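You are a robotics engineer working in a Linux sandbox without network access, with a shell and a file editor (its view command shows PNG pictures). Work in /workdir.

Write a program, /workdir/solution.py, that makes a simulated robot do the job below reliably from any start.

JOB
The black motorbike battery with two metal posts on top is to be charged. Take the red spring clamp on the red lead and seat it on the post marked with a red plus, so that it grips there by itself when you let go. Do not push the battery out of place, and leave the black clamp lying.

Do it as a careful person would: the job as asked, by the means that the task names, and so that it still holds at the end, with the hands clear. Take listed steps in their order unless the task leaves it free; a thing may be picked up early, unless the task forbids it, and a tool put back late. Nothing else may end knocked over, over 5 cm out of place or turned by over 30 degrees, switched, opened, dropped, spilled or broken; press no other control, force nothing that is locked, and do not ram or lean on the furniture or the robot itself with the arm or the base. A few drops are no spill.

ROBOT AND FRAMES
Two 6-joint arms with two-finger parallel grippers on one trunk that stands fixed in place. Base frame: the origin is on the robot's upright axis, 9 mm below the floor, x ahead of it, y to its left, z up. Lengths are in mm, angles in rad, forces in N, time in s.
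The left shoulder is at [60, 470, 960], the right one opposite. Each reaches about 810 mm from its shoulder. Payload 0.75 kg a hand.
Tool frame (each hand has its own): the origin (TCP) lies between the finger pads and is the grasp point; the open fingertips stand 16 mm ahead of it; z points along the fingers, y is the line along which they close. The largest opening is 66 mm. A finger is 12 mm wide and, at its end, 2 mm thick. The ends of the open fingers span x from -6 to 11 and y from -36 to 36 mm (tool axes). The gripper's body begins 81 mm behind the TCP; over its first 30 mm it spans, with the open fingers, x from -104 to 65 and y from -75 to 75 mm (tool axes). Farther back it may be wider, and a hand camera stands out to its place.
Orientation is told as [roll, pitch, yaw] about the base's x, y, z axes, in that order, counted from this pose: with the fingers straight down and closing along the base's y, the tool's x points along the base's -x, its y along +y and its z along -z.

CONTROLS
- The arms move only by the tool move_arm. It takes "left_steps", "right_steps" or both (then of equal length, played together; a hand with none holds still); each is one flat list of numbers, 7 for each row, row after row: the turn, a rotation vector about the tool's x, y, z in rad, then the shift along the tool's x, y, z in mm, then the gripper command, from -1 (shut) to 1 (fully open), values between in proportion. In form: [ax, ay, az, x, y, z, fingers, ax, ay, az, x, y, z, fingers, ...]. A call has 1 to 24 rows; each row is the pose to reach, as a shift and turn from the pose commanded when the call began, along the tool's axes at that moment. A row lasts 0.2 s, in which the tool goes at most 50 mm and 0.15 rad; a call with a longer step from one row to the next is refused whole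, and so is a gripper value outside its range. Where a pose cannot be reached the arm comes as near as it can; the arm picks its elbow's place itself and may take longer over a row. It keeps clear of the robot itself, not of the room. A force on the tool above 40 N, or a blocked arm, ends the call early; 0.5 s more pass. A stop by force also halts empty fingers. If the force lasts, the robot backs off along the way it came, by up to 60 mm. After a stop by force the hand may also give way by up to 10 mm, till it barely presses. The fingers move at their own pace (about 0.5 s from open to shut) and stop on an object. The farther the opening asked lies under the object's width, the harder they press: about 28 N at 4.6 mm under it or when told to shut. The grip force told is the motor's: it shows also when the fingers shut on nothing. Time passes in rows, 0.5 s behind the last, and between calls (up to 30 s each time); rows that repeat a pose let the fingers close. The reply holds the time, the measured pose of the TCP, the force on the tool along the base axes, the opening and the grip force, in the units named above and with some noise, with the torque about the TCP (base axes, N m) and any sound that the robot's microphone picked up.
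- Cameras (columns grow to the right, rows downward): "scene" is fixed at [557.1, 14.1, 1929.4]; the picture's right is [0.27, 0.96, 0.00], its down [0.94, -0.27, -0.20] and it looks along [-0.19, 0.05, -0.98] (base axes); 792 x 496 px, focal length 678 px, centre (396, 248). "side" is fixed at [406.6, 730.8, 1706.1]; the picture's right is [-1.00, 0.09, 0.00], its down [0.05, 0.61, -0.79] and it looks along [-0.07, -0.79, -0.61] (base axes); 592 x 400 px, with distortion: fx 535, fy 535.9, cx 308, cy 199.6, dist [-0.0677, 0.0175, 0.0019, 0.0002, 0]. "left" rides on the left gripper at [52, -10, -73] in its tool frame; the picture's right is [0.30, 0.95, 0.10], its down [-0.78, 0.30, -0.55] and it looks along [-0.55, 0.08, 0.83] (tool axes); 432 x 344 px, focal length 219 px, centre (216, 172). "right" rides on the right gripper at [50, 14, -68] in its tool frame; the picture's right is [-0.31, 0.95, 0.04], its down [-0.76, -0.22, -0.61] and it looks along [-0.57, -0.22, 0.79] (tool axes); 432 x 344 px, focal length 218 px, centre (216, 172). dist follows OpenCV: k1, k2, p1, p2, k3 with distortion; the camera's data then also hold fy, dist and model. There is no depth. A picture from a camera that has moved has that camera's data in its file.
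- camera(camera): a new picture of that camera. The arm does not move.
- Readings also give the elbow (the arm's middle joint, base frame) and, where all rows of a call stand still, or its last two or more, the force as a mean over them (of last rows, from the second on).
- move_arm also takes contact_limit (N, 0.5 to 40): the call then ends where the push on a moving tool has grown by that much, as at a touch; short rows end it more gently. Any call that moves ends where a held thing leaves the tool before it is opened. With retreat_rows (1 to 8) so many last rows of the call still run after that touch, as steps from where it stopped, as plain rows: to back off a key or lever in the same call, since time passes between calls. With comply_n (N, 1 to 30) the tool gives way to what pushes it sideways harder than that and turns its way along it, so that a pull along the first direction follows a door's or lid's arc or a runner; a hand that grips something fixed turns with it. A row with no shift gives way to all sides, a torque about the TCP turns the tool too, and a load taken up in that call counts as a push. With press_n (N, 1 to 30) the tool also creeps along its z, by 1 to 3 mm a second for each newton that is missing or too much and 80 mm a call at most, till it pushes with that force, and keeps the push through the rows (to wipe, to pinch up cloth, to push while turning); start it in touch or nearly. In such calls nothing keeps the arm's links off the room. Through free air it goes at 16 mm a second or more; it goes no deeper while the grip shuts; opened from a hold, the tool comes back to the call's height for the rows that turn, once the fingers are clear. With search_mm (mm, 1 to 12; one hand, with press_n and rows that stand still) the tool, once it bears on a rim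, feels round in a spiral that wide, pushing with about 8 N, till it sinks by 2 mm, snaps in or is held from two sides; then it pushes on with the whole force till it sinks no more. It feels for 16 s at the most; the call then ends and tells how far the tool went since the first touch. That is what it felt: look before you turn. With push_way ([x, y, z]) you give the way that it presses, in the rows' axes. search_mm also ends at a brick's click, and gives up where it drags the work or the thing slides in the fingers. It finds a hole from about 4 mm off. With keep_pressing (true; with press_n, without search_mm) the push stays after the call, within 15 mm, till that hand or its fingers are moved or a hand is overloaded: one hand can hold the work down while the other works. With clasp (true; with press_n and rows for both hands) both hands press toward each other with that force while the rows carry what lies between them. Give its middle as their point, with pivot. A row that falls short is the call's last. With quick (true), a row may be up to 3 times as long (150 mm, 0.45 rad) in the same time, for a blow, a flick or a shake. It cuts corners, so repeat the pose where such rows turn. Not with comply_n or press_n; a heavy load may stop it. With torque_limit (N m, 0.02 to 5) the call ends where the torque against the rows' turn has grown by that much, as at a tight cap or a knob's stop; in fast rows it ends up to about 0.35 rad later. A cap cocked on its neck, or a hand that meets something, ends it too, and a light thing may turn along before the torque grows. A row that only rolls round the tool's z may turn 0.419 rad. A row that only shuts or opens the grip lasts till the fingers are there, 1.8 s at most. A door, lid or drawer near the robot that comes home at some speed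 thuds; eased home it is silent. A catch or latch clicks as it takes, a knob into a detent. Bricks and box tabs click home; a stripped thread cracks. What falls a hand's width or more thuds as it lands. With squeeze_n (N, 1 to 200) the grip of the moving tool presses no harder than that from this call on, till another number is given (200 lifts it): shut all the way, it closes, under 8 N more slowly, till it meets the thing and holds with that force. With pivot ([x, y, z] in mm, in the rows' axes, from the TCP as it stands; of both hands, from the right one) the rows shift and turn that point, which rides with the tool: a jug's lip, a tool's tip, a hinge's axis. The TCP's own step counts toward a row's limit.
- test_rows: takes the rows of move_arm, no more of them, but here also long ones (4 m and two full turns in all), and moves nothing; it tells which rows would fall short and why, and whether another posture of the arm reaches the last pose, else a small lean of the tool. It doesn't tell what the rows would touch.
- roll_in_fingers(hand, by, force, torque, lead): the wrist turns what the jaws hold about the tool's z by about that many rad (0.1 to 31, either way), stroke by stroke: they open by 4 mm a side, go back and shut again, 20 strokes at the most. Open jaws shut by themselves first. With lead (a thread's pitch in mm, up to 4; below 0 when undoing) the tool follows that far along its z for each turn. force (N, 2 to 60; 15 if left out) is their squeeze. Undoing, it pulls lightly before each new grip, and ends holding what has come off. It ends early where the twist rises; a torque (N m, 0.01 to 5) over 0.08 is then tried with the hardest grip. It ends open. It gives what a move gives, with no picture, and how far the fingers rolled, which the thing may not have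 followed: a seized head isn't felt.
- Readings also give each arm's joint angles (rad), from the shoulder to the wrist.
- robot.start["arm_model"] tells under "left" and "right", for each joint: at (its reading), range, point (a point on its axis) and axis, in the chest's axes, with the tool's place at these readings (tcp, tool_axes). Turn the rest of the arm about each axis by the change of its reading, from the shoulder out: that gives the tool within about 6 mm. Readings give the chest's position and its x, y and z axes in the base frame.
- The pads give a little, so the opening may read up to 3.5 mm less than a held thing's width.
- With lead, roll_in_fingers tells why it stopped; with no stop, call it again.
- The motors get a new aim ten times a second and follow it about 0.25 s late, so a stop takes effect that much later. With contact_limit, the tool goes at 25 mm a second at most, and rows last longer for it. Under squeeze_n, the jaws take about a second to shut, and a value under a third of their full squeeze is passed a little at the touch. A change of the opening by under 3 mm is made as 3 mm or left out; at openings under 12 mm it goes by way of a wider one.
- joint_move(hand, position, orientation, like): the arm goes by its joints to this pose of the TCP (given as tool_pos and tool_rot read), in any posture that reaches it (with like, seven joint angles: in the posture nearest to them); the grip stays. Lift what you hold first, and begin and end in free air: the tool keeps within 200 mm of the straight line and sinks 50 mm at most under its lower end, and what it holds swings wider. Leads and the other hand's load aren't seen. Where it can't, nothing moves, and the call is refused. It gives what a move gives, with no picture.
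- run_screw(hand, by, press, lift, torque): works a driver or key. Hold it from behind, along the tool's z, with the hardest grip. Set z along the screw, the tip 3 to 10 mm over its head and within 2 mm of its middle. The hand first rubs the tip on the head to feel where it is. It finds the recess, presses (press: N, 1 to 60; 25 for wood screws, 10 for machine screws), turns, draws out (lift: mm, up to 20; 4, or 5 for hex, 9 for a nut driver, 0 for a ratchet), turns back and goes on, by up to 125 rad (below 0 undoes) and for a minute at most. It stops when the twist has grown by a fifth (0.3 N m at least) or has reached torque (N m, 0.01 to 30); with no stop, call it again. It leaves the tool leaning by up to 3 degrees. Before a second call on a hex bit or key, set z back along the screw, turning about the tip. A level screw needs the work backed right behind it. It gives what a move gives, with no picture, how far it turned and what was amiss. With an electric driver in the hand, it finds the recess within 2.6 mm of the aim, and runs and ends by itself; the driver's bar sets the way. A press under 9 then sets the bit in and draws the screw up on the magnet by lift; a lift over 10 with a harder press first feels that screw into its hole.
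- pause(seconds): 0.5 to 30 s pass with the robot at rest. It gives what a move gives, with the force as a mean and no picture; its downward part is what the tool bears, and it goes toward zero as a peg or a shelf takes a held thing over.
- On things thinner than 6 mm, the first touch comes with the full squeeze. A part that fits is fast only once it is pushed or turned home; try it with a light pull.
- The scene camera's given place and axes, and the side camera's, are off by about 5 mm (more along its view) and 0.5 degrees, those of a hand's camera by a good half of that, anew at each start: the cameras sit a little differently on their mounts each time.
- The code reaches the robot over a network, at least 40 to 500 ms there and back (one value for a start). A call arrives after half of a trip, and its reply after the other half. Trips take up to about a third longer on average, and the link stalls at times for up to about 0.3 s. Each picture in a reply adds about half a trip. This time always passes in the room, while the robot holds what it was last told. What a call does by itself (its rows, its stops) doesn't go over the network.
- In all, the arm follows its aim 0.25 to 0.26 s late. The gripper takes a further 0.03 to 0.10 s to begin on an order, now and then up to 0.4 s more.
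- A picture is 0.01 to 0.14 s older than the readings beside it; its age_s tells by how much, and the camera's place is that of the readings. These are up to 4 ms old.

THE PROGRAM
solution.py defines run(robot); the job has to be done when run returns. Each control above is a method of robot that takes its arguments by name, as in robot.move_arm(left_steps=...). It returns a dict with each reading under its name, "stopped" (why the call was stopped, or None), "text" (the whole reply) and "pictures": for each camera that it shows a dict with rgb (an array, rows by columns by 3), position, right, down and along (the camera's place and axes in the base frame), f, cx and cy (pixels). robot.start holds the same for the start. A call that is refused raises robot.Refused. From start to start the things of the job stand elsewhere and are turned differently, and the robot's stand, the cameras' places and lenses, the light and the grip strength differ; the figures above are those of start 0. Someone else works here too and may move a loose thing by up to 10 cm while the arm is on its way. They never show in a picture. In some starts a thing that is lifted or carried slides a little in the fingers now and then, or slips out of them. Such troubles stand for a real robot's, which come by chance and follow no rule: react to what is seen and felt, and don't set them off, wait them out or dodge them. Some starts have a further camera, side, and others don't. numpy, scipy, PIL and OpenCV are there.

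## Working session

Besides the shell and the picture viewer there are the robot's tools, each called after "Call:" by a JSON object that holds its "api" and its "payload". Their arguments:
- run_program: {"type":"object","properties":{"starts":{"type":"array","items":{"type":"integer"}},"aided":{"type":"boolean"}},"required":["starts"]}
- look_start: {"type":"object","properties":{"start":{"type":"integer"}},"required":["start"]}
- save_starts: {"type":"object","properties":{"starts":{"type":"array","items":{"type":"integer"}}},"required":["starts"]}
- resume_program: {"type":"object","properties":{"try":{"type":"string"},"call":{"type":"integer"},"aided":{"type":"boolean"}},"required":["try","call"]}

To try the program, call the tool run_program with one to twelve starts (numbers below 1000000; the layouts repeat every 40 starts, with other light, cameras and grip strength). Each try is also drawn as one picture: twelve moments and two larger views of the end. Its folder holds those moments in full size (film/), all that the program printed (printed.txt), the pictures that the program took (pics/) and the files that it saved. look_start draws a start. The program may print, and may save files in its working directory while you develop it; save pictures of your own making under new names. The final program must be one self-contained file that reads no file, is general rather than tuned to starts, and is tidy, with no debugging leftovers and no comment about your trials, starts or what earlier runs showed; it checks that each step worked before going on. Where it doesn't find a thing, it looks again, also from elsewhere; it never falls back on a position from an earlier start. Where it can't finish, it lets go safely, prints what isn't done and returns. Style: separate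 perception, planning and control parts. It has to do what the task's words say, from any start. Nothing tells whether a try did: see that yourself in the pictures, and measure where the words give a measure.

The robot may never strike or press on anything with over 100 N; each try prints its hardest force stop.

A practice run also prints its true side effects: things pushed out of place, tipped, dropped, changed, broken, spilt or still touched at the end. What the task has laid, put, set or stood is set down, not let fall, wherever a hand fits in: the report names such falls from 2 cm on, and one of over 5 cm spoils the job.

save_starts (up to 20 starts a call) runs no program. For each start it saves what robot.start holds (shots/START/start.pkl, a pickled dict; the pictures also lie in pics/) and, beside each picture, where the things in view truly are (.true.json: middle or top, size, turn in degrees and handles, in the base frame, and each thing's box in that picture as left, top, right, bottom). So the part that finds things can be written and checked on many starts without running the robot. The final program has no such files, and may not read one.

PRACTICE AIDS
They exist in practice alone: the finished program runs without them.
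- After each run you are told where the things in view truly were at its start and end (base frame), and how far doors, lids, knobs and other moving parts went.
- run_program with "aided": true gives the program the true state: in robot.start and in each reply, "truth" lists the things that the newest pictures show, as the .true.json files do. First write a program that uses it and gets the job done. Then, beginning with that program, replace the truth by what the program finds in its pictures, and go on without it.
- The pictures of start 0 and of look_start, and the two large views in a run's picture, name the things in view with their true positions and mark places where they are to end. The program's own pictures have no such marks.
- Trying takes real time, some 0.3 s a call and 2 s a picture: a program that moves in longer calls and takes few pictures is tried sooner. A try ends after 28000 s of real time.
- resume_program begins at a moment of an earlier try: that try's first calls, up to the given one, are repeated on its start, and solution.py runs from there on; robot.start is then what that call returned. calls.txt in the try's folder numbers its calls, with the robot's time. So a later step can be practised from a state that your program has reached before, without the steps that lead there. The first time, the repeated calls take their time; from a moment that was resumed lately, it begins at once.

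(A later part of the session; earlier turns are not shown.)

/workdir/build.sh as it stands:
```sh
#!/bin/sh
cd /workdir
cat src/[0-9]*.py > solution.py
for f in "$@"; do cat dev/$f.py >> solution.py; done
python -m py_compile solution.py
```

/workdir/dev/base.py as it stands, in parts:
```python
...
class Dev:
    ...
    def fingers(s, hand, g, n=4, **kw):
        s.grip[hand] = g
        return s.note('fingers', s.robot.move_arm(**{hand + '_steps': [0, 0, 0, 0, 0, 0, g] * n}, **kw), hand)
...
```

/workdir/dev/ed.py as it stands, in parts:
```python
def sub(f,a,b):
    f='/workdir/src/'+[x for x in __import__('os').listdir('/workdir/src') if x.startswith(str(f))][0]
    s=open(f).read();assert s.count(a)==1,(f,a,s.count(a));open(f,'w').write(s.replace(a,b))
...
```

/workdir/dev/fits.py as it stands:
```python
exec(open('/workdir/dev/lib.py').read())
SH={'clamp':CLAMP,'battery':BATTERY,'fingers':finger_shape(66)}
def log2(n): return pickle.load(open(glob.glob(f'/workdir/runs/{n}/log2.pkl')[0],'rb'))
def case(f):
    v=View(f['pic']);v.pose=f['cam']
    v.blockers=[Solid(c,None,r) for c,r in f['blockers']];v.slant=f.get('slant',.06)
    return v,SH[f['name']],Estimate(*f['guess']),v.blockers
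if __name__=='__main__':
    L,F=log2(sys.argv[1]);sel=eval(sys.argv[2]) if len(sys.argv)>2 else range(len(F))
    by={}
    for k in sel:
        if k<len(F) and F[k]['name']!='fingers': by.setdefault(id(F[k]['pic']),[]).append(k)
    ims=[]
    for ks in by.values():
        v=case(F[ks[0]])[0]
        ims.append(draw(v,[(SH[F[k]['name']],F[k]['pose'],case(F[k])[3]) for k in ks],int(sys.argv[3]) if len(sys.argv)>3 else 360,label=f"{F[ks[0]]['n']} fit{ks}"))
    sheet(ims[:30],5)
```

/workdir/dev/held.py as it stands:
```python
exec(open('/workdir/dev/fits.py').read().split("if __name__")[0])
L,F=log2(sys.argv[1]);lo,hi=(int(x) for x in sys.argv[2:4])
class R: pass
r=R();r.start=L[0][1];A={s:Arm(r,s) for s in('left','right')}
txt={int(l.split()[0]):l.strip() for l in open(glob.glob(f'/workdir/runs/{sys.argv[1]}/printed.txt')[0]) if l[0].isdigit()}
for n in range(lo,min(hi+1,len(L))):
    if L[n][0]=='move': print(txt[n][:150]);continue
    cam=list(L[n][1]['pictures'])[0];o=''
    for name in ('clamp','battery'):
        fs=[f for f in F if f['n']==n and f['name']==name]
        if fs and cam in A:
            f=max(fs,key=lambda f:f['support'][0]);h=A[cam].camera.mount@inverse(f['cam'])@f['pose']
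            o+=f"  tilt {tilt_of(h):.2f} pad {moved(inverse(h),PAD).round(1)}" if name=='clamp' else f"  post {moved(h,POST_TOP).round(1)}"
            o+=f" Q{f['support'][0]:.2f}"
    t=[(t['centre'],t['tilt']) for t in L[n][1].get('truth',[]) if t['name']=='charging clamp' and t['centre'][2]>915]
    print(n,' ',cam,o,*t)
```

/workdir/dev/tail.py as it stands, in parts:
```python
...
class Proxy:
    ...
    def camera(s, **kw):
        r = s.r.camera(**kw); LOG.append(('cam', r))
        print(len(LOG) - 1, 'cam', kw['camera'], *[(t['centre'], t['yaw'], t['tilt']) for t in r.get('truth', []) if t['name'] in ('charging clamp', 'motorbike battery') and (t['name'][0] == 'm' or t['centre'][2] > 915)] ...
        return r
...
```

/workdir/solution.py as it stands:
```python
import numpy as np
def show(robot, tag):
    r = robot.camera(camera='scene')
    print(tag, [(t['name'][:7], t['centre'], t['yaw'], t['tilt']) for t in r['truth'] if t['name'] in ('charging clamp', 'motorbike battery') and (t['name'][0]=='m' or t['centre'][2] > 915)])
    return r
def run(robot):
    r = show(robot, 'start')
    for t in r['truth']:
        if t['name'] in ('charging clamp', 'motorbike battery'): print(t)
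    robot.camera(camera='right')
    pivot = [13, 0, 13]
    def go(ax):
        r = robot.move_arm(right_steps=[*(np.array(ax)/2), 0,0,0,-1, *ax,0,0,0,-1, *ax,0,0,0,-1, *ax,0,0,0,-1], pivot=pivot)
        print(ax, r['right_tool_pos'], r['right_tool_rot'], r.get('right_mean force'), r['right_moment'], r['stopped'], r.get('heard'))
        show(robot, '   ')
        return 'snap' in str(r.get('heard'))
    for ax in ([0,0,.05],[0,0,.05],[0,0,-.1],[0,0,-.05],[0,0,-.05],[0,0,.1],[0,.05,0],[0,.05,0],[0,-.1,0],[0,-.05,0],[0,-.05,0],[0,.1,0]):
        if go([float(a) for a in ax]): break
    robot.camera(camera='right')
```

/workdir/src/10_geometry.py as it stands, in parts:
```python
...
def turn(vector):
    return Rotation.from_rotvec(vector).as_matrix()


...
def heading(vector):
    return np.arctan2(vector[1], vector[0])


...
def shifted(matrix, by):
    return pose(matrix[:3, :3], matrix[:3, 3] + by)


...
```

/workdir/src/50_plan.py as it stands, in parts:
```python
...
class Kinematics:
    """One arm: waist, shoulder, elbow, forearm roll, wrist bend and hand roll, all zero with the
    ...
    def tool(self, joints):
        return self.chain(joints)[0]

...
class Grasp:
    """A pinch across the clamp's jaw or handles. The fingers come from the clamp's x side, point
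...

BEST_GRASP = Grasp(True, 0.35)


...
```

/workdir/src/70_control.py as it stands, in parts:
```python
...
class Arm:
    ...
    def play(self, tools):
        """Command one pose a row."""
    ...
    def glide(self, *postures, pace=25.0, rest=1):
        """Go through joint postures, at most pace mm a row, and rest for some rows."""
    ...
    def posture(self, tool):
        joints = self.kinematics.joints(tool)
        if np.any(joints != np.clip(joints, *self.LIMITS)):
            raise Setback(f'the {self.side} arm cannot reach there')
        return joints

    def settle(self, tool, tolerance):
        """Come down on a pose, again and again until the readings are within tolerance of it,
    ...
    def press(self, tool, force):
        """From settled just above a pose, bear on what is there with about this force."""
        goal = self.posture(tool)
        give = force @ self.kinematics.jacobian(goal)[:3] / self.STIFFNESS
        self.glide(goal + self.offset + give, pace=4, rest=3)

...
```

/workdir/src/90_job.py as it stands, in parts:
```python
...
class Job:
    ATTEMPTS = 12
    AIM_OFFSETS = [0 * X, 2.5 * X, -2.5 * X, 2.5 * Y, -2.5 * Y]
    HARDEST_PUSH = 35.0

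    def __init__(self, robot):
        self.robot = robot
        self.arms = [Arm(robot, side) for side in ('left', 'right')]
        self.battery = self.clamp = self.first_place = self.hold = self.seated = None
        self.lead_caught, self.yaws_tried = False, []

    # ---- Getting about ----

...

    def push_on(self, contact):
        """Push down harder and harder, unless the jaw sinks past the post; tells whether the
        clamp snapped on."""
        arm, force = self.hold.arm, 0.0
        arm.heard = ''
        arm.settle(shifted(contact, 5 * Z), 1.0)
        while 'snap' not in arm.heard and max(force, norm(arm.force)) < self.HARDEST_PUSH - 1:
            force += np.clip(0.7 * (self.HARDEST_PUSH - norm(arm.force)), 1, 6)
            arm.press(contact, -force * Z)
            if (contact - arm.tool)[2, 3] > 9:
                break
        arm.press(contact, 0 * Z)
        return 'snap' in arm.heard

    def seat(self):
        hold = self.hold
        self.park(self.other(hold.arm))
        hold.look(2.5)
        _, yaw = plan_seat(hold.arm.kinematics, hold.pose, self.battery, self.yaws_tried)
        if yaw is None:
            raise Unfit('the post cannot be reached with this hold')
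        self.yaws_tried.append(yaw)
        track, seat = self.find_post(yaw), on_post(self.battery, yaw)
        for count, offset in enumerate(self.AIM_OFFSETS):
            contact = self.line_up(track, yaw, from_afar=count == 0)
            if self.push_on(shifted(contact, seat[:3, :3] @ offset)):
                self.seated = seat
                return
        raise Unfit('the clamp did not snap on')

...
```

```bash
cd /workdir && cat > dev/peck.py <<'E'

class HandCamera:
    def __init__(s, *a): pass
def _kinit(self, start, side):
    self.shoulder = np.array([60, -470 if side == 'right' else 470, 959.8]); self.upper, self.fore, self.palm = 305.84, 300.0, 199.7
Kinematics.__init__ = _kinit
def run(robot):
    arm = Arm(robot, 'right'); above = arm.tool
    arm.play([arm.command] * 2)
    contact = shifted(above, -5.5 * Z)
    for dx, dy in OFFS:
        c = shifted(contact, dx * X + dy * Y)
        arm.heard = ''
        arm.settle(shifted(c, 6 * Z), 1.0)
        pre = arm.heard; arm.heard = ''
        fs = []
        for force in (5, 9, 13, 16):
            arm.press(c, -force * Z); fs.append(round(arm.force[2]))
            if 'snap' in arm.heard or arm.force[2] > 24: break
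            p = arm.tool[:3, 3].round(1)
        r = robot.camera(camera='scene')
        print((dx, dy), pre, p, arm.tool[:3, 3].round(1), fs, arm.force[:2].round(), arm.heard, [(t['centre'], t['tilt']) for t in r['truth'] if t['name'] in ('charging clamp', 'motorbike battery') and (t['name'][0]=='m' or t['centre'][2] > 915)])
        arm.press(c, 0 * Z)
        try: arm.glide(arm.posture(shifted(c, (60 if arm.heard else 15) * Z)), pace=6)
        except Setback as e: print(e)
E
./build.sh peck; echo "OFFS=[(0,0),(2,0),(2,2),(0,2),(4,2),(2,4),(0,4),(4,4),(6,2),(2,6)]" >> solution.py
```

```text
(no output)
```

Call:
{"api": "resume_program", "payload": {"try": "035_start29", "call": 33, "aided": true}}

```text
start 29: the program ran to its end; ended at 280 s after 94 calls; force stops 0; side effects: none; picture: runs/037_start29/film.png
truly, at the start (base frame, mm): charging clamp middle [532.0, -422.0, 891.0], turned -129.0 degrees; motorbike battery middle [514.0, -673.0, 954.0], turned -64.0 degrees
truly, at the end (base frame, mm): charging clamp middle [527.0, -728.0, 1065.0], turned -83.0 degrees; motorbike battery middle [513.0, -673.0, 954.0], turned -64.0 degrees; red charging lead middle [611.0, -642.0, 971.0]; tool pack charger switch middle [550.0, -840.0, 941.0], turned to 0.0 degrees (shut 0.0, open 90.0); battery pack middle [400.0, -839.0, 910.0], turned -96.0 degrees; charger mode dial middle [723.0, -624.0, 969.0], turned to 0.0 degrees (shut 0.0, open 90.0); battery pack middle [311.0, -733.0, 910.0], turned -125.0 degrees; battery charger switch middle [769.0, -568.0, 941.0], turned to 0.0 degrees (shut 0.0, open 90.0); electrics bench first drawer middle [586.0, -530.0, 765.0], slid to 58.9 (shut 0.0, open 440.0); clean spark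 plug middle [254.0, -939.0, 893.0], turned 8.0 degrees; injectors drawer middle [705.0, -946.0, 1319.0], slid to 25.7 (shut 0.0, open 133.0); electrics bench second drawer middle [605.0, -545.0, 659.0], slid to 32.8 (shut 0.0, open 440.0); charging clamp middle [607.0, -328.0, 891.0], turned -129.0 degrees; black charging lead middle [742.0, -358.0, 887.0]
truly, parts that move: charger mode dial turns from 0 (shut) to 90 (open) degrees: 0 at the start, 0 to 0 on the way, 0 at the end; electrics bench first drawer slides from 0 (shut) to 440 (open) mm: 58.9 at the start, 58.9 to 58.9 on the way, 58.9 at the end; battery charger switch turns from 0 (shut) to 90 (open) degrees: 0 at the start, 0 to 0 on the way, 0 at the end; electrics bench second drawer slides from 0 (shut) to 440 (open) mm: 32.8 at the start, 32.8 to 32.8 on the way, 32.8 at the end; tool pack charger switch turns from 0 (shut) to 90 (open) degrees: 0 at the start, 0 to 0 on the way, 0 at the end; electrics bench third drawer slides from 0 (shut) to 440 (open) mm: 0 at the start, 0 to 0 on the way, 0 at the end; spark plug tester hood turns from 0 (shut) to 100 (open) degrees: -0 at the start, -0 to -0 on the way, -0 at the end; spark plug tester switch turns from 0 (shut) to 90 (open) degrees: 0 at the start, 0 to 0 on the way, 0 at the end
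(0, 0)  [ 518.5 -714.6 1008.9] [ 518.5 -714.6 1008.9] [4, 8, 12, 18] [-2.  0.]  [([528.0, -727.0, 1065.0], 3), ([514.0, -673.0, 954.0], 3)]
(2, 0)  [ 521.3 -715.7 1008.3] [ 521.3 -715.7 1008.3] [6, 8, 14, 16] [-3.  3.]  [([528.0, -727.0, 1065.0], 3), ([514.0, -673.0, 954.0], 3)]
(2, 2)  [ 522.  -714.5 1008.9] [ 522.  -714.5 1008.9] [5, 7, 12, 16] [-2. -1.]  [([528.0, -727.0, 1065.0], 3), ([514.0, -674.0, 954.0], 3)]
(0, 2)  [ 519.6 -713.3 1008.9] [ 519.6 -713.3 1008.9] [5, 7, 12, 15] [-7.  5.]  [([528.0, -727.0, 1065.0], 3), ([514.0, -674.0, 954.0], 3)]
(4, 2)  [ 522.8 -713.6 1008.9] [ 522.8 -713.6 1008.9] [5, 7, 13, 16] [ 0. -2.]  [([528.0, -727.0, 1065.0], 3), ([514.0, -674.0, 954.0], 3)]
(2, 4)  [ 521.2 -710.9 1009.2] [ 521.2 -710.9 1009.2] [4, 8, 13, 16] [-2.  3.]  [([528.0, -727.0, 1065.0], 3), ([514.0, -673.0, 954.0], 3)]
(0, 4)  [ 520.  -711.9 1009.1] [ 520.  -711.9 1009.1] [4, 8, 12, 19] [ 2. -3.]  [([528.0, -726.0, 1065.0], 3), ([513.0, -672.0, 954.0], 3)]
(4, 4)  [ 524.7 -712.4 1009.1] [ 524.7 -712.4 1009.1] [4, 8, 12, 16] [-1. -0.]  [([528.0, -727.0, 1065.0], 3), ([513.0, -673.0, 954.0], 3)]
(6, 2)  [ 525.1 -713.5 1009.2] [ 525.1 -713.5 1009.2] [5, 7, 13, 17] [-1.  2.]  [([527.0, -728.0, 1065.0], 3), ([513.0, -674.0, 954.0], 3)]
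(2, 6)  [ 520.7 -708.8 1009.7] [ 520.7 -708.8 1009.7] [6, 8, 14, 17] [ 2. -1.]  [([527.0, -728.0, 1065.0], 3), ([514.0, -673.0, 954.0], 3)]
```

```bash
cd /workdir && sed -i "s/above = arm.tool$/above = arm.tool; arm.fingers = -1.0/" dev/peck.py && ./build.sh peck; echo "OFFS=[(0,0),(2,0),(2,2),(0,2),(4,2),(2,4),(0,4),(4,4),(6,2),(2,6)]" >> solution.py
```

```text
(no output)
```

Call:
{"api": "resume_program", "payload": {"try": "035_start29", "call": 33, "aided": true}}

```text
start 29: the program ran to its end; ended at 257 s after 84 calls; force stops 0; side effects: none; picture: runs/038_start29/film.png
truly, at the start (base frame, mm): charging clamp middle [532.0, -422.0, 891.0], turned -129.0 degrees; motorbike battery middle [514.0, -673.0, 954.0], turned -64.0 degrees
truly, at the end (base frame, mm): charging clamp middle [532.0, -721.0, 1065.0], turned -90.0 degrees; motorbike battery middle [512.0, -675.0, 954.0], turned -62.0 degrees; red charging lead middle [616.0, -643.0, 973.0]; tool pack charger switch middle [550.0, -840.0, 941.0], turned to 0.0 degrees (shut 0.0, open 90.0); battery pack middle [400.0, -839.0, 910.0], turned -96.0 degrees; charger mode dial middle [723.0, -624.0, 969.0], turned to 0.0 degrees (shut 0.0, open 90.0); battery pack middle [311.0, -733.0, 910.0], turned -125.0 degrees; battery charger switch middle [769.0, -568.0, 941.0], turned to 0.0 degrees (shut 0.0, open 90.0); electrics bench first drawer middle [586.0, -530.0, 765.0], slid to 58.9 (shut 0.0, open 440.0); clean spark plug middle [254.0, -939.0, 893.0], turned 8.0 degrees; electrics bench second drawer middle [605.0, -545.0, 659.0], slid to 32.8 (shut 0.0, open 440.0); charging clamp middle [607.0, -328.0, 891.0], turned -129.0 degrees; black charging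 lead middle [742.0, -358.0, 887.0]
truly, parts that move: tool pack charger switch turns from 0 (shut) to 90 (open) degrees: 0 at the start, 0 to 0 on the way, 0 at the end; charger mode dial turns from 0 (shut) to 90 (open) degrees: 0 at the start, 0 to 0 on the way, 0 at the end; battery charger switch turns from 0 (shut) to 90 (open) degrees: 0 at the start, 0 to 0 on the way, 0 at the end; electrics bench first drawer slides from 0 (shut) to 440 (open) mm: 58.9 at the start, 58.9 to 58.9 on the way, 58.9 at the end; injectors drawer slides from 0 (shut) to 133 (open) mm: 25.7 at the start, 25.7 to 25.7 on the way, 25.7 at the end; electrics bench second drawer slides from 0 (shut) to 440 (open) mm: 32.8 at the start, 32.8 to 32.8 on the way, 32.8 at the end
(0, 0)  [ 521.4 -713.7 1027.7] [ 521.3 -713.8 1027.7] [12, 18, 20, 26] [1. 1.]  [([530.0, -727.0, 1065.0], 3), ([514.0, -673.0, 954.0], 3)]
(2, 0)  [ 523.7 -711.6 1029.3] [ 523.5 -711.5 1027.7] [12, 18] [-1. -0.] snap [([532.0, -724.0, 1065.0], 3), ([514.0, -673.0, 954.0], 3)]
(2, 2)  [ 523.  -711.6 1030.4] [ 523.2 -711.8 1029.5] [12, 16] [ 3. -2.] snap [([530.0, -725.0, 1065.0], 5), ([513.0, -674.0, 954.0], 3)]
(0, 2)  [ 520.5 -711.3 1030.4] [ 521.4 -711.7 1029.5] [13, 17] [ 5. -3.] snap [([529.0, -725.0, 1065.0], 5), ([512.0, -673.0, 954.0], 3)]
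(4, 2)  [ 524.  -711.9 1031.1] [ 523.7 -711.8 1029.7] [13, 15] [-6.  3.] snap [([532.0, -724.0, 1065.0], 3), ([513.0, -674.0, 954.0], 3)]
(2, 4)  [ 522.7 -708.6 1029.8] [ 522.5 -708.7 1029.5] [12, 19, 21, 27] [-5.  6.]  [([531.0, -721.0, 1065.0], 3), ([512.0, -675.0, 954.0], 3)]
(0, 4)  [ 521.4 -709.7 1029.3] [ 521.5 -709.8 1029.1] [13, 15, 20, 25] [2. 0.]  [([530.0, -722.0, 1065.0], 3), ([512.0, -675.0, 954.0], 3)]
(4, 4)  [ 525.4 -709.1 1029.5] [ 525.3 -709.2 1029.3] [13, 16, 20, 26] [-0.  4.]  [([534.0, -722.0, 1065.0], 3), ([512.0, -675.0, 954.0], 3)]
(6, 2)  [ 527.4 -712.  1029.2] [ 527.4 -712.1 1029. ] [13, 17, 22, 25] [2. 2.]  [([536.0, -725.0, 1065.0], 3), ([512.0, -675.0, 954.0], 3)]
(2, 6)  [ 523.6 -707.4 1030.1] [ 523.7 -707.3 1029.6] [13, 18, 22, 26] [-2.  1.]  [([532.0, -720.0, 1065.0], 3), ([512.0, -675.0, 954.0], 3)]
```

```bash
cd /workdir && cat > dev/snaps2.py <<'E'
import re,glob,sys,ast,pickle,numpy as np
for d in sorted(glob.glob('/workdir/runs/*')):
    try: T=open(d+'/printed.txt').read().splitlines()
    except: continue
    P=[l for l in T if 'push_on>press' in l]
    if not P: continue
    try: L,_=pickle.load(open(d+'/log2.pkl','rb'))
    except Exception as e: continue
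    n=int(P[0].split()[0]);h='left' if P[0].split()[1]=='l' else 'right'
    s=''
    for a,b in zip(P,P[1:]):
        if 'snap' in b:
            f=lambda l:ast.literal_eval(re.search(r'F (\[.*?\])',l).group(1))[2]
            s+=f' {f(a):.0f}-{f(b):.0f}'
    print(d[14:].replace('start',''),'g',L[n][1][h+'_grip_force'],s,end=' | ')
E
python dev/snaps2.py
```

```text
018_0 g 27.9  21-28 | 018_18 g 28.7  13-18 | 018_2 g 25.2  13-20 | 019_1 g 33.1  14-19 | 019_10 g 30.6  14-18 | 019_11 g 25.3  11-19 | 019_13 g 31.1  | 019_17 g 28.7  21-24 | 019_19 g 32.8  13-21 | 019_6 g 33.3  14-20 | 020_1 g 33.0  15-23 | 020_13 g 31.5  14-22 | 020_17 g 29.0  32-32 | 020_4 g 25.0  15-22 | 020_6 g 30.7  | 020_8 g 28.0  13-19 | 021_12 g 32.2  30-35 | 021_15 g 32.9  14-21 | 021_16 g 33.6  14-21 | 021_43 g 26.0  13-18 | 021_45 g 27.8  12-23 | 021_54 g 26.8  13-19 | 021_9 g 32.4  35-5 | 022_15 g 32.7  13-21 | 022_40 g 27.4  20-26 | 022_41 g 27.2  14-16 | 022_42 g 33.0  10-18 | 022_45 g 28.2  11-19 | 022_47 g 33.0  13-21 | 022_49 g 33.2  12-19 | 022_55 g 32.5  13-20 | 024_1 g 33.5  14-23 | 024_82 g 31.4  22-29 | 024_83 g 26.0  13-20 | 024_84 g 32.7  13-21 | 024_94 g 32.7  15-22 | 025_130 g 23.9  12-19 | 025_138 g 29.8  11-20 | 025_20 g 33.4  11-19 | 025_21 g 28.0  11-16 | 025_22 g 32.7  11-20 | 025_93 g 29.9  14-20 | 032_133 g 27.4  | 033_102 g 33.0  14-21 | 033_22 g 32.8  15-20 | 033_53 g 32.9  13-21 | 033_62 g 26.8  18-24 | 035_29 g 32.5  11-19 | 
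```

```bash
cd /workdir && cat dev/ed.py; python - <<'E'
exec(open('dev/ed.py').read())
sub(90,"""    AIM_OFFSETS = [0 * X, 2.5 * X, -2.5 * X, 2.5 * Y, -2.5 * Y]
    HARDEST_PUSH = 35.0
""","")
sub(90,"""    def push_on(self, contact):
""","""    def push_on(self, contact, hardest):
""")
sub(90,"< self.HARDEST_PUSH - 1:","< hardest - 1:")
sub(90,"(self.HARDEST_PUSH - norm","(hardest - norm")
sub(90,"""        for count, offset in enumerate(self.AIM_OFFSETS):""","""        for count, (offset, hardest) in enumerate(plan_pushes()):""")
sub(90,"seat[:3, :3] @ offset)):","seat[:3, :3] @ offset), hardest):")
sub(50,'''BEST_GRASP = Grasp(True, 0.35)
''','''def plan_pushes():
    """Offsets from the seen post, and forces, with which to try the clamp: it snaps on only when
    well centred. The hardest pushes come last, as they can make it slide in the fingers."""
    aims = [0 * X] + [turn(Z * sixth * np.pi / 3) @ (2.8 * X) for sixth in (3, 5, 1, 4, 0, 2)]
    return [(aim, 27.0) for aim in aims] + [(aim, 35.0) for aim in aims[:4]]


BEST_GRASP = Grasp(True, 0.35)
''')
E
cat > dev/touch.py <<'E'

_push = Job.push_on
def push_on(self, contact, hardest):
    arm = self.hold.arm; press = arm.press; state = {'n': 0}
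    def p(tool, force):
        press(tool, force); state['n'] += 1
        if state['n'] == 1:
            r = self.robot.camera(camera=arm.side)
            T = {t['name']: t for t in r.get('truth', []) if t['centre'][2] > 915}
            if 'charging clamp' in T and 'motorbike battery' in T:
                c, b = T['charging clamp'], T['motorbike battery']
                d = np.subtract(c['centre'], b['centre']) - turn(Z * np.radians(b['yaw'])) @ X * 53.8
                x = (arm.tool @ self.hold.pose)[:3, 0]; R = turn(Z * heading(x))
                state['s'] = f"TOUCH {arm.side[0]} true {(R.T @ d)[:2].round(1)} drift {(R.T @ (arm.tool - contact)[:3, 3]).round(1)} tilts {c['tilt']},{b['tilt']} size {b['size'][0]:.0f}"
    arm.press = p
    try: ok = _push(self, contact, hardest)
    finally: del arm.press
    print(state.get('s'), ok)
    return ok
Job.push_on = push_on
E
./build.sh tail touch
```

```text
def sub(f,a,b):
    f='/workdir/src/'+[x for x in __import__('os').listdir('/workdir/src') if x.startswith(str(f))][0]
    s=open(f).read();assert s.count(a)==1,(f,a,s.count(a));open(f,'w').write(s.replace(a,b))
def block(f,a,b,new):
    f='/workdir/src/'+[x for x in __import__('os').listdir('/workdir/src') if x.startswith(str(f))][0]
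    s=open(f).read();i=s.index(a);j=s.index(b,i+1) if b else len(s);open(f,'w').write(s[:i]+new+s[j:])
```

Call:
{"api": "run_program", "payload": {"starts": [29,12,47,8,1,13,83,17], "aided": true}}

```text
start 29: the program ran to its end; ended at 254 s after 119 calls; force stops 0; side effects: none; picture: runs/039_start29/film.png
truly, at the start (base frame, mm): charging clamp middle [532.0, -422.0, 891.0], turned -129.0 degrees; motorbike battery middle [514.0, -673.0, 954.0], turned -64.0 degrees
truly, at the end (base frame, mm): charging clamp middle [532.0, -725.0, 1065.0], turned -89.0 degrees; motorbike battery middle [514.0, -673.0, 954.0], turned -64.0 degrees; battery pack middle [311.0, -733.0, 910.0], turned -125.0 degrees; red charging lead middle [614.0, -641.0, 971.0]; charging clamp middle [607.0, -328.0, 891.0], turned -129.0 degrees
truly, parts that move: charger mode dial turns from 0 (shut) to 90 (open) degrees: 0 at the start, 0 to 0 on the way, 0 at the end; electrics bench first drawer slides from 0 (shut) to 440 (open) mm: 58.9 at the start, 58.9 to 58.9 on the way, 58.9 at the end; battery charger switch turns from 0 (shut) to 90 (open) degrees: 0 at the start, 0 to 0 on the way, 0 at the end; electrics bench second drawer slides from 0 (shut) to 440 (open) mm: 32.8 at the start, 32.8 to 32.8 on the way, 32.8 at the end; tool pack charger switch turns from 0 (shut) to 90 (open) degrees: 0 at the start, 0 to 0 on the way, 0 at the end; electrics bench third drawer slides from 0 (shut) to 440 (open) mm: 0 at the start, 0 to 0 on the way, 0 at the end; spark plug tester hood turns from 0 (shut) to 100 (open) degrees: -0 at the start, -0 to -0 on the way, -0 at the end; spark plug tester switch turns from 0 (shut) to 90 (open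) degrees: 0 at the start, 0 to 0 on the way, 0 at the end

start 12: the program ran to its end; ended at 377 s after 186 calls; force stops 0; side effects: none; picture: runs/039_start12/film.png
truly, at the start (base frame, mm): charging clamp middle [350.0, 73.0, 886.0], turned -91.0 degrees; motorbike battery middle [450.0, -139.0, 947.0], turned 118.0 degrees; battery pack middle [383.0, -324.0, 905.0], turned -99.0 degrees; hand brush middle [392.0, 712.0, 917.0], turned -96.0 degrees; battery pack middle [497.0, -332.0, 905.0], turned -88.0 degrees; charging clamp middle [352.0, 193.0, 886.0], turned -91.0 degrees; tool pack charger switch middle [620.0, -247.0, 936.0], turned to 0.0 degrees (shut 0.0, open 90.0); black charging lead middle [486.0, 258.0, 882.0]; clean spark plug middle [399.0, -474.0, 888.0], turned 39.0 degrees; red charging lead middle [527.0, 25.0, 882.0]; charger mode dial middle [625.0, 30.0, 964.0], turned to 0.0 degrees (shut 0.0, open 90.0)
truly, at the end (base frame, mm): charging clamp middle [261.0, 44.0, 528.0], turned -91.0 degrees; motorbike battery middle [450.0, -139.0, 947.0], turned 118.0 degrees; battery pack middle [383.0, -324.0, 905.0], turned -99.0 degrees; charging clamp middle [352.0, 193.0, 886.0], turned -91.0 degrees; clean spark plug middle [399.0, -474.0, 888.0], turned 39.0 degrees; battery pack middle [497.0, -332.0, 905.0], turned -88.0 degrees; black charging lead middle [486.0, 258.0, 882.0]
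truly, parts that move: tool pack charger switch turns from 0 (shut) to 90 (open) degrees: 0 at the start, 0 to 0 on the way, 0 at the end; charger mode dial turns from 0 (shut) to 90 (open) degrees: 0 at the start, 0 to 0 on the way, 0 at the end; spark plug tester switch turns from 0 (shut) to 90 (open) degrees: 0 at the start, 0 to 0 on the way, 0 at the end; spark plug tester hood turns from 0 (shut) to 100 (open) degrees: -0 at the start, -0 to -0 on the way, -0 at the end; battery charger switch turns from 0 (shut) to 90 (open) degrees: 0 at the start, 0 to 0 on the way, 0 at the end; electrics bench first drawer slides from 0 (shut) to 440 (open) mm: 0 at the start, 0 to 0 on the way, 0 at the end; electrics bench second drawer slides from 0 (shut) to 440 (open) mm: 0 at the start, 0 to 0 on the way, 0 at the end; electrics bench third drawer slides from 0 (shut) to 440 (open) mm: 0 at the start, 0 to 0 on the way, 0 at the end

start 47: the program ran to its end; ended at 106 s after 44 calls; force stops 0; side effects: none; picture: runs/039_start47/film.png
truly, at the start (base frame, mm): charging clamp middle [345.0, 166.0, 897.0], turned -93.0 degrees; motorbike battery middle [376.0, -63.0, 957.0], turned -2.0 degrees; battery pack middle [348.0, -226.0, 915.0], turned -81.0 degrees; charging clamp middle [350.0, 286.0, 897.0], turned -93.0 degrees; red charging lead middle [508.0, 123.0, 893.0]; battery pack middle [477.0, -231.0, 915.0], turned -111.0 degrees; charger mode dial middle [618.0, 115.0, 974.0], turned to 0.0 degrees (shut 0.0, open 90.0); black charging lead middle [486.0, 349.0, 893.0]; battery charger switch middle [622.0, 188.0, 946.0], turned to 0.0 degrees (shut 0.0, open 90.0); tool pack charger switch middle [605.0, -162.0, 946.0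], turned to 0.0 degrees (shut 0.0, open 90.0); clean spark plug middle [412.0, -394.0, 898.0], turned 24.0 degrees; electrics bench first drawer middle [510.0, 108.0, 770.0], slid to 0.0 (shut 0.0, open 440.0)
truly, at the end (base frame, mm): charging clamp middle [430.0, -65.0, 1069.0], turned -167.0 degrees; motorbike battery middle [376.0, -63.0, 957.0], turned -2.0 degrees; clean spark plug middle [412.0, -394.0, 898.0], turned 24.0 degrees; sooty spark plug middle [442.0, -540.0, 898.0], turned 17.0 degrees; charging clamp middle [350.0, 286.0, 897.0], turned -93.0 degrees; black charging lead middle [486.0, 349.0, 893.0]; spark plug tester switch middle [587.0, -531.0, 946.0], turned to 0.0 degrees (shut 0.0, open 90.0); battery pack middle [348.0, -226.0, 915.0], turned -81.0 degrees; spark plug tester hood middle [684.0, -511.0, 1066.0], turned to -0.0 degrees (shut 0.0, open 100.0); spark plug tester test button middle [586.0, -611.0, 929.0], slid to -0.0 (shut 0.0, open 5.0); battery pack middle [477.0, -231.0, 915.0], turned -111.0 degrees
truly, parts that move: charger mode dial turns from 0 (shut) to 90 (open) degrees: 0 at the start, 0 to 0 on the way, 0 at the end; battery charger switch turns from 0 (shut) to 90 (open) degrees: 0 at the start, 0 to 0 on the way, 0 at the end; tool pack charger switch turns from 0 (shut) to 90 (open) degrees: 0 at the start, 0 to 0 on the way, 0 at the end; electrics bench first drawer slides from 0 (shut) to 440 (open) mm: 0 at the start, 0 to 0 on the way, 0 at the end; spark plug tester switch turns from 0 (shut) to 90 (open) degrees: 0 at the start, 0 to 0 on the way, 0 at the end; spark plug tester hood turns from 0 (shut) to 100 (open) degrees: -0 at the start, -0 to -0 on the way, -0 at the end; electrics bench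 second drawer slides from 0 (shut) to 440 (open) mm: 0 at the start, 0 to 0 on the way, 0 at the end; electrics bench third drawer slides from 0 (shut) to 440 (open) mm: 0 at the start, 0 to 0 on the way, 0 at the end

start 8: the program ran to its end; ended at 205 s after 90 calls; force stops 0; side effects: none; picture: runs/039_start8/film.png
truly, at the start (base frame, mm): charging clamp middle [344.0, 152.0, 885.0], turned -84.0 degrees; motorbike battery middle [425.0, 15.0, 946.0], turned 96.0 degrees; charging clamp middle [331.0, 272.0, 885.0], turned -84.0 degrees; red charging lead middle [518.0, 133.0, 881.0]; clean spark plug middle [549.0, -432.0, 887.0], turned 58.0 degrees; charger mode dial middle [623.0, 146.0, 963.0], turned to 0.0 degrees (shut 0.0, open 90.0); battery pack middle [413.0, -223.0, 904.0], turned -91.0 degrees; black charging lead middle [473.0, 367.0, 881.0]; sooty spark plug middle [554.0, -529.0, 887.0], turned 26.0 degrees; battery charger switch middle [614.0, 218.0, 935.0], turned to 0.0 degrees (shut 0.0, open 90.0); battery pack middle [526.0, -234.0, 904.0], turned -80.0 degrees; electrics bench first drawer middle [517.0, 122.0, 759.0], slid to 0.0 (shut 0.0, open 440.0)
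truly, at the end (base frame, mm): charging clamp middle [419.0, 69.0, 1057.0], turned -115.0 degrees; motorbike battery middle [425.0, 15.0, 946.0], turned 96.0 degrees; clean spark plug middle [549.0, -432.0, 887.0], turned 58.0 degrees; battery pack middle [413.0, -223.0, 904.0], turned -91.0 degrees; sooty spark plug middle [554.0, -529.0, 887.0], turned 26.0 degrees; black charging lead middle [473.0, 367.0, 881.0]; charging clamp middle [331.0, 272.0, 885.0], turned -84.0 degrees; hand brush middle [302.0, 791.0, 917.0], turned -89.0 degrees; battery pack middle [526.0, -234.0, 904.0], turned -80.0 degrees
truly, parts that move: charger mode dial turns from 0 (shut) to 90 (open) degrees: 0 at the start, 0 to 0 on the way, 0 at the end; battery charger switch turns from 0 (shut) to 90 (open) degrees: 0 at the start, 0 to 0 on the way, 0 at the end; electrics bench first drawer slides from 0 (shut) to 440 (open) mm: 0 at the start, 0 to 0 on the way, 0 at the end; electrics bench second drawer slides from 0 (shut) to 440 (open) mm: 63.7 at the start, 63.7 to 63.7 on the way, 63.7 at the end; tool pack charger switch turns from 0 (shut) to 90 (open) degrees: 0 at the start, 0 to 0 on the way, 0 at the end; electrics bench third drawer slides from 0 (shut) to 440 (open) mm: 0 at the start, 0 to 0 on the way, 0 at the end

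start 1: the program ran to its end; ended at 75 s after 42 calls; force stops 0; side effects: none; picture: runs/039_start1/film.png
truly, at the start (base frame, mm): charging clamp middle [524.0, -345.0, 879.0], turned -128.0 degrees; motorbike battery middle [476.0, -595.0, 939.0], turned -77.0 degrees; battery pack middle [302.0, -663.0, 897.0], turned -113.0 degrees; red charging lead middle [622.0, -476.0, 875.0]; battery pack middle [389.0, -759.0, 897.0], turned -144.0 degrees; charging clamp middle [598.0, -251.0, 879.0], turned -128.0 degrees; charger mode dial middle [717.0, -545.0, 956.0], turned to 0.0 degrees (shut 0.0, open 90.0); tool pack charger switch middle [547.0, -763.0, 928.0], turned to 0.0 degrees (shut 0.0, open 90.0)
truly, at the end (base frame, mm): charging clamp middle [488.0, -647.0, 1051.0], turned -96.0 degrees; motorbike battery middle [475.0, -595.0, 939.0], turned -77.0 degrees; red charging lead middle [574.0, -554.0, 969.0]; battery pack middle [302.0, -663.0, 897.0], turned -113.0 degrees; battery pack middle [389.0, -759.0, 897.0], turned -144.0 degrees
truly, parts that move: charger mode dial turns from 0 (shut) to 90 (open) degrees: 0 at the start, 0 to 0 on the way, 0 at the end; tool pack charger switch turns from 0 (shut) to 90 (open) degrees: 0 at the start, 0 to 0 on the way, 0 at the end; battery charger switch turns from 0 (shut) to 90 (open) degrees: 0 at the start, 0 to 0 on the way, 0 at the end; electrics bench first drawer slides from 0 (shut) to 440 (open) mm: 0 at the start, 0 to 0 on the way, 0 at the end; electrics bench second drawer slides from 0 (shut) to 440 (open) mm: 0 at the start, 0 to 0 on the way, 0 at the end; electrics bench third drawer slides from 0 (shut) to 440 (open) mm: 0 at the start, 0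 to 0 on the way, 0 at the end; injectors drawer slides from 0 (shut) to 133 (open) mm: 0 at the start, 0 to 0 on the way, 0 at the end; clips drawer slides from 0 (shut) to 133 (open) mm: 0 at the start, 0 to 0 on the way, 0 at the end

start 13: the program ran to its end; ended at 119 s after 52 calls; force stops 0; side effects: none; picture: runs/039_start13/film.png
truly, at the start (base frame, mm): charging clamp middle [357.0, 34.0, 885.0], turned -91.0 degrees; motorbike battery middle [442.0, -81.0, 948.0], turned 158.0 degrees; charging clamp middle [358.0, 154.0, 885.0], turned -91.0 degrees; black charging lead middle [463.0, 217.0, 881.0]; battery pack middle [375.0, -362.0, 903.0], turned -118.0 degrees; red charging lead middle [540.0, -14.0, 881.0]; charger mode dial middle [632.0, -7.0, 962.0], turned to 0.0 degrees (shut 0.0, open 90.0); battery charger switch middle [633.0, 66.0, 935.0], turned to 0.0 degrees (shut 0.0, open 90.0); battery pack middle [509.0, -362.0, 903.0], turned -98.0 degrees
truly, at the end (base frame, mm): charging clamp middle [392.0, -62.0, 1057.0], turned -119.0 degrees; motorbike battery middle [442.0, -84.0, 945.0], turned 156.0 degrees; hand brush middle [394.0, 673.0, 916.0], turned -96.0 degrees; battery pack middle [375.0, -362.0, 903.0], turned -118.0 degrees; clean spark plug middle [405.0, -527.0, 887.0], turned -5.0 degrees; battery pack middle [509.0, -362.0, 903.0], turned -98.0 degrees; sooty spark plug middle [480.0, -668.0, 887.0], turned 19.0 degrees; black charging lead middle [463.0, 217.0, 881.0]; spark plug tester switch middle [625.0, -654.0, 935.0], turned to 0.0 degrees (shut 0.0, open 90.0)
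truly, parts that move: charger mode dial turns from 0 (shut) to 90 (open) degrees: 0 at the start, 0 to 0 on the way, 0 at the end; battery charger switch turns from 0 (shut) to 90 (open) degrees: 0 at the start, 0 to 0 on the way, 0 at the end; spark plug tester switch turns from 0 (shut) to 90 (open) degrees: 0 at the start, 0 to 0 on the way, 0 at the end; electrics bench first drawer slides from 0 (shut) to 440 (open) mm: 0 at the start, 0 to 0 on the way, 0 at the end; electrics bench second drawer slides from 0 (shut) to 440 (open) mm: 0 at the start, 0 to 0 on the way, 0 at the end; tool pack charger switch turns from 0 (shut) to 90 (open) degrees: 0 at the start, 0 to 0 on the way, 0 at the end; electrics bench third drawer slides from 0 (shut) to 440 (open) mm: 0 at the start, 0 to 0 on the way, 0 at the end

start 83: the program ran to its end; ended at 104 s after 42 calls; force stops 0; side effects: none; picture: runs/039_start83/film.png
truly, at the start (base frame, mm): charging clamp middle [335.0, 133.0, 878.0], turned -87.0 degrees; motorbike battery middle [475.0, -102.0, 938.0], turned 159.0 degrees; battery pack middle [380.0, -256.0, 896.0], turned -97.0 degrees; charging clamp middle [329.0, 253.0, 878.0], turned -87.0 degrees; red charging lead middle [506.0, 97.0, 874.0]; battery pack middle [497.0, -256.0, 896.0], turned -97.0 degrees; charger mode dial middle [613.0, 110.0, 956.0], turned to 0.0 degrees (shut 0.0, open 90.0); battery charger switch middle [609.0, 183.0, 928.0], turned to 0.0 degrees (shut 0.0, open 90.0); black charging lead middle [463.0, 331.0, 874.0]; tool pack charger switch middle [627.0, -167.0, 928.0], turned to 0.0 degrees (shut 0.0, open 90.0)
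truly, at the end (base frame, mm): charging clamp middle [424.0, -82.0, 1050.0], turned -122.0 degrees; motorbike battery middle [475.0, -102.0, 938.0], turned 159.0 degrees; clean spark plug middle [440.0, -438.0, 880.0], turned 55.0 degrees; sooty spark plug middle [439.0, -567.0, 880.0], turned 4.0 degrees; hand brush middle [332.0, 774.0, 909.0], turned -92.0 degrees; black charging lead middle [463.0, 331.0, 874.0]; battery pack middle [380.0, -256.0, 896.0], turned -97.0 degrees; charging clamp middle [329.0, 253.0, 878.0], turned -87.0 degrees; battery pack middle [497.0, -256.0, 896.0], turned -97.0 degrees; spark plug tester switch middle [646.0, -536.0, 928.0], turned to 0.0 degrees (shut 0.0, open 90.0)
truly, parts that move: charger mode dial turns from 0 (shut) to 90 (open) degrees: 0 at the start, 0 to 0 on the way, 0 at the end; battery charger switch turns from 0 (shut) to 90 (open) degrees: 0 at the start, 0 to 0 on the way, 0 at the end; tool pack charger switch turns from 0 (shut) to 90 (open) degrees: 0 at the start, 0 to 0 on the way, 0 at the end; electrics bench first drawer slides from 0 (shut) to 440 (open) mm: 0 at the start, 0 to 0 on the way, 0 at the end; electrics bench second drawer slides from 0 (shut) to 440 (open) mm: 0 at the start, 0 to 0 on the way, 0 at the end; electrics bench third drawer slides from 0 (shut) to 440 (open) mm: 47.8 at the start, 47.8 to 47.8 on the way, 47.8 at the end; spark plug tester switch turns from 0 (shut) to 90 (open) degrees: 0 at the start, 0 to 0 on the way, 0 at the end

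start 17: the program ran to its end; ended at 100 s after 43 calls; force stops 0; side effects: none; picture: runs/039_start17/film.png
truly, at the start (base frame, mm): charging clamp middle [344.0, 96.0, 879.0], turned -91.0 degrees; motorbike battery middle [396.0, -13.0, 939.0], turned -9.0 degrees; charging clamp middle [345.0, 216.0, 879.0], turned -91.0 degrees; battery pack middle [355.0, -292.0, 897.0], turned -71.0 degrees; black charging lead middle [457.0, 263.0, 875.0]; red charging lead middle [506.0, 55.0, 875.0]; battery pack middle [490.0, -295.0, 897.0], turned -85.0 degrees; battery charger switch middle [620.0, 127.0, 928.0], turned to 0.0 degrees (shut 0.0, open 90.0); charger mode dial middle [619.0, 54.0, 956.0], turned to 0.0 degrees (shut 0.0, open 90.0); tool pack charger switch middle [615.0, -223.0, 928.0], turned to 0.0 degrees (shut 0.0, open 90.0)
truly, at the end (base frame, mm): charging clamp middle [449.0, -20.0, 1051.0], turned -168.0 degrees; motorbike battery middle [396.0, -12.0, 939.0], turned -9.0 degrees; clean spark plug middle [464.0, -521.0, 880.0], turned 36.0 degrees; battery pack middle [355.0, -292.0, 897.0], turned -71.0 degrees; sooty spark plug middle [465.0, -607.0, 880.0], turned 19.0 degrees; battery pack middle [490.0, -295.0, 897.0], turned -85.0 degrees; black charging lead middle [457.0, 263.0, 875.0]; charging clamp middle [345.0, 216.0, 879.0], turned -91.0 degrees; spark plug tester switch middle [609.0, -593.0, 928.0], turned to 0.0 degrees (shut 0.0, open 90.0); spark plug tester hood middle [706.0, -570.0, 1048.0], turned to -0.0 degrees (shut 0.0, open 100.0)
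truly, parts that move: battery charger switch turns from 0 (shut) to 90 (open) degrees: 0 at the start, 0 to 0 on the way, 0 at the end; charger mode dial turns from 0 (shut) to 90 (open) degrees: 0 at the start, 0 to 0 on the way, 0 at the end; tool pack charger switch turns from 0 (shut) to 90 (open) degrees: 0 at the start, 0 to 0 on the way, 0 at the end; spark plug tester switch turns from 0 (shut) to 90 (open) degrees: 0 at the start, 0 to 0 on the way, 0 at the end; spark plug tester hood turns from 0 (shut) to 100 (open) degrees: -0 at the start, -0 to -0 on the way, -0 at the end; electrics bench first drawer slides from 0 (shut) to 440 (open) mm: 0 at the start, 0 to 0 on the way, 0 at the end; electrics bench second drawer slides from 0 (shut) to 440 (open) mm: 0 at the start, 0 to 0 on the way, 0 at the end; electrics bench third drawer slides from 0 (shut) to 440 (open) mm: 0 at the start, 0 to 0 on the way, 0 at the end
```

```bash
cd /workdir && export OMP_NUM_THREADS=1 OPENBLAS_NUM_THREADS=1; for d in runs/039_*; do echo $d; grep -h "TOUCH\|Setback" $d/printed.txt | uniq -c | cut -c5-130; done; python dev/held.py 039_start12 1 26 | cut -c1-150
```

```text
runs/039_start1
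  1 TOUCH r true [-0.9  0.5] drift [-0.   0.2  0.8] tilts 1,0 size 150 True
runs/039_start12
  1 Setback: the left arm: stopped in row 7 (left hand): the held thing left the tool; the commanded pose is now the measured 
  4 Setback: the clamp is not where it was.
  1 Setback: the red clamp is not to be seen.
  1 Setback: the clamp is not where it was.
  2 Setback: the red clamp is not to be seen.
  2 Setback: the clamp is not where it was.
  1 Setback: neither hand can reach the clamp.
runs/039_start13
  1 TOUCH l true [0.8 0.3] drift [-0.2  0.3  2.3] tilts 0,0 size 150 True
runs/039_start17
  1 TOUCH l true [-0.6  0.2] drift [-0.7  0.3  1.9] tilts 0,0 size 150 True
runs/039_start29
  1 Setback: the right arm: stopped in row 5 (right hand): the held thing left the tool; the commanded pose is now the measure
  1 TOUCH r true [7.6 5.6] drift [ 0.1  0.7 -0.3] tilts 2,3 size 150 False
  1 TOUCH r true [2.7 5.6] drift [-0.4  0.5  1.5] tilts 4,3 size 150 False
  1 TOUCH r true [9.7 1.2] drift [-0.1  0.3 -0.2] tilts 3,3 size 150 False
  1 TOUCH r true [9.9 6.1] drift [-0.1  0.   1.3] tilts 2,3 size 150 False
  1 TOUCH r true [5.8 3.2] drift [-0.6  1.3  0.3] tilts 3,3 size 150 True
runs/039_start47
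  1 TOUCH l true [ 0.5 -1.4] drift [-0.6 -0.5 -0.1] tilts 2,0 size 150 True
runs/039_start8
  1 TOUCH l true [-0.6  2.5] drift [-0.8  1.3 -1. ] tilts 2,0 size 150 False
  1 TOUCH l true [-1.   3.4] drift [0.  1.4 1.1] tilts 1,0 size 150 False
  1 TOUCH l true [ 3.7 -0.1] drift [0.8 0.9 0.4] tilts 0,0 size 150 False
  1 TOUCH l true [2.7 4.9] drift [0.5 0.8 0.6] tilts 2,0 size 150 False
  1 TOUCH l true [-1.7 -0.2] drift [0.4 1.3 0. ] tilts 2,0 size 150 True
runs/039_start83
  1 TOUCH l true [ 1.  -0.2] drift [ 0.  -0.5  1. ] tilts 0,0 size 150 True
1 r park>travel 4.6 [320.9, -472.4, 1206.5] e,w 1.37 1.66 F [9.84, 0.6, 11.94] gap 66.0
2   scene 
3   scene 
4 l approach>travel 13.6 [321.8, 91.8, 1042.6] e,w 0.64 1.983 F [-17.92, 20.75, -10.7] gap 66.0
5   left   tilt 0.29 pad [147.4 -10.9  -9.9] Q0.90
6   scene 
7 l pick_up>take_hold>set_opening 16.5 [321.3, 90.6, 1042.8] e,w 0.64 1.984 F [-9.02, 11.14, -4.12] gap 42.0
8 l take_hold>settle 19.5 [334.2, 83.1, 964.0] e,w 0.75 1.831 F [2.5, -1.3, 4.0] gap 42.0
9   left   tilt 0.29 pad [69.6 -2.4  9.9] Q0.92
10 l take_hold>settle 21.9 [331.2, 84.6, 921.0] e,w 0.88 1.7 F [4.8, -3.8, 6.7] gap 42.0
11   left   tilt 0.31 pad [27.  -3.1 11. ] Q0.92
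12 l take_hold>settle 24.6 [328.3, 83.9, 895.1] e,w 0.94 1.625 F [-3.7, 4.5, 3.0] gap 42.0
13   left   tilt 0.30 pad [ 0.9 -2.5  9.6] Q0.94
14 l pick_up>take_hold>set_opening 26.4 [328.2, 83.9, 895.1] e,w 0.94 1.625 F [0.55, -0.11, 4.29] gap 21.0
15 l pick_up>lift 27.8 [325.3, 86.5, 904.5] e,w 0.91 1.681 F [-8.0, 9.8, -6.0] gap 21.0
16   left   tilt 0.30 pad [ 0.6 -0.   9. ] Q0.90
17 l pick_up>lift 30.5 [323.3, 88.0, 1039.0] e,w 0.9 1.688 F [6.6, -7.0, 5.0] gap 0.0 stopped in row 7 (left hand): the held thing left the tool; the 
18 l recover>let_go>set_opening 32.0 [323.3, 88.4, 1039.0] e,w 0.9 1.689 F [-2.6, 3.66, -2.99] gap 42.4
19 l recover>let_go 35.0 [333.6, 96.8, 1133.5] e,w 0.33 2.105 F [-16.6, 16.9, -15.6] gap 42.4
20 l run>recover>set_opening 36.6 [334.3, 97.0, 1132.8] e,w 0.33 2.103 F [-6.47, 6.24, -4.27] gap 66.0
21 l park>travel 42.4 [323.5, 473.3, 1207.8] e,w 1.35 1.66 F [10.22, -0.12, 13.24] gap 66.0
22   scene 
23   scene 
24   side 
25   left   tilt -0.48 pad [ 318.4 -219.2 -268.5] Q0.40
26   right   tilt -0.45 pad [ 277.5   72.2 -631.2] Q0.40
```

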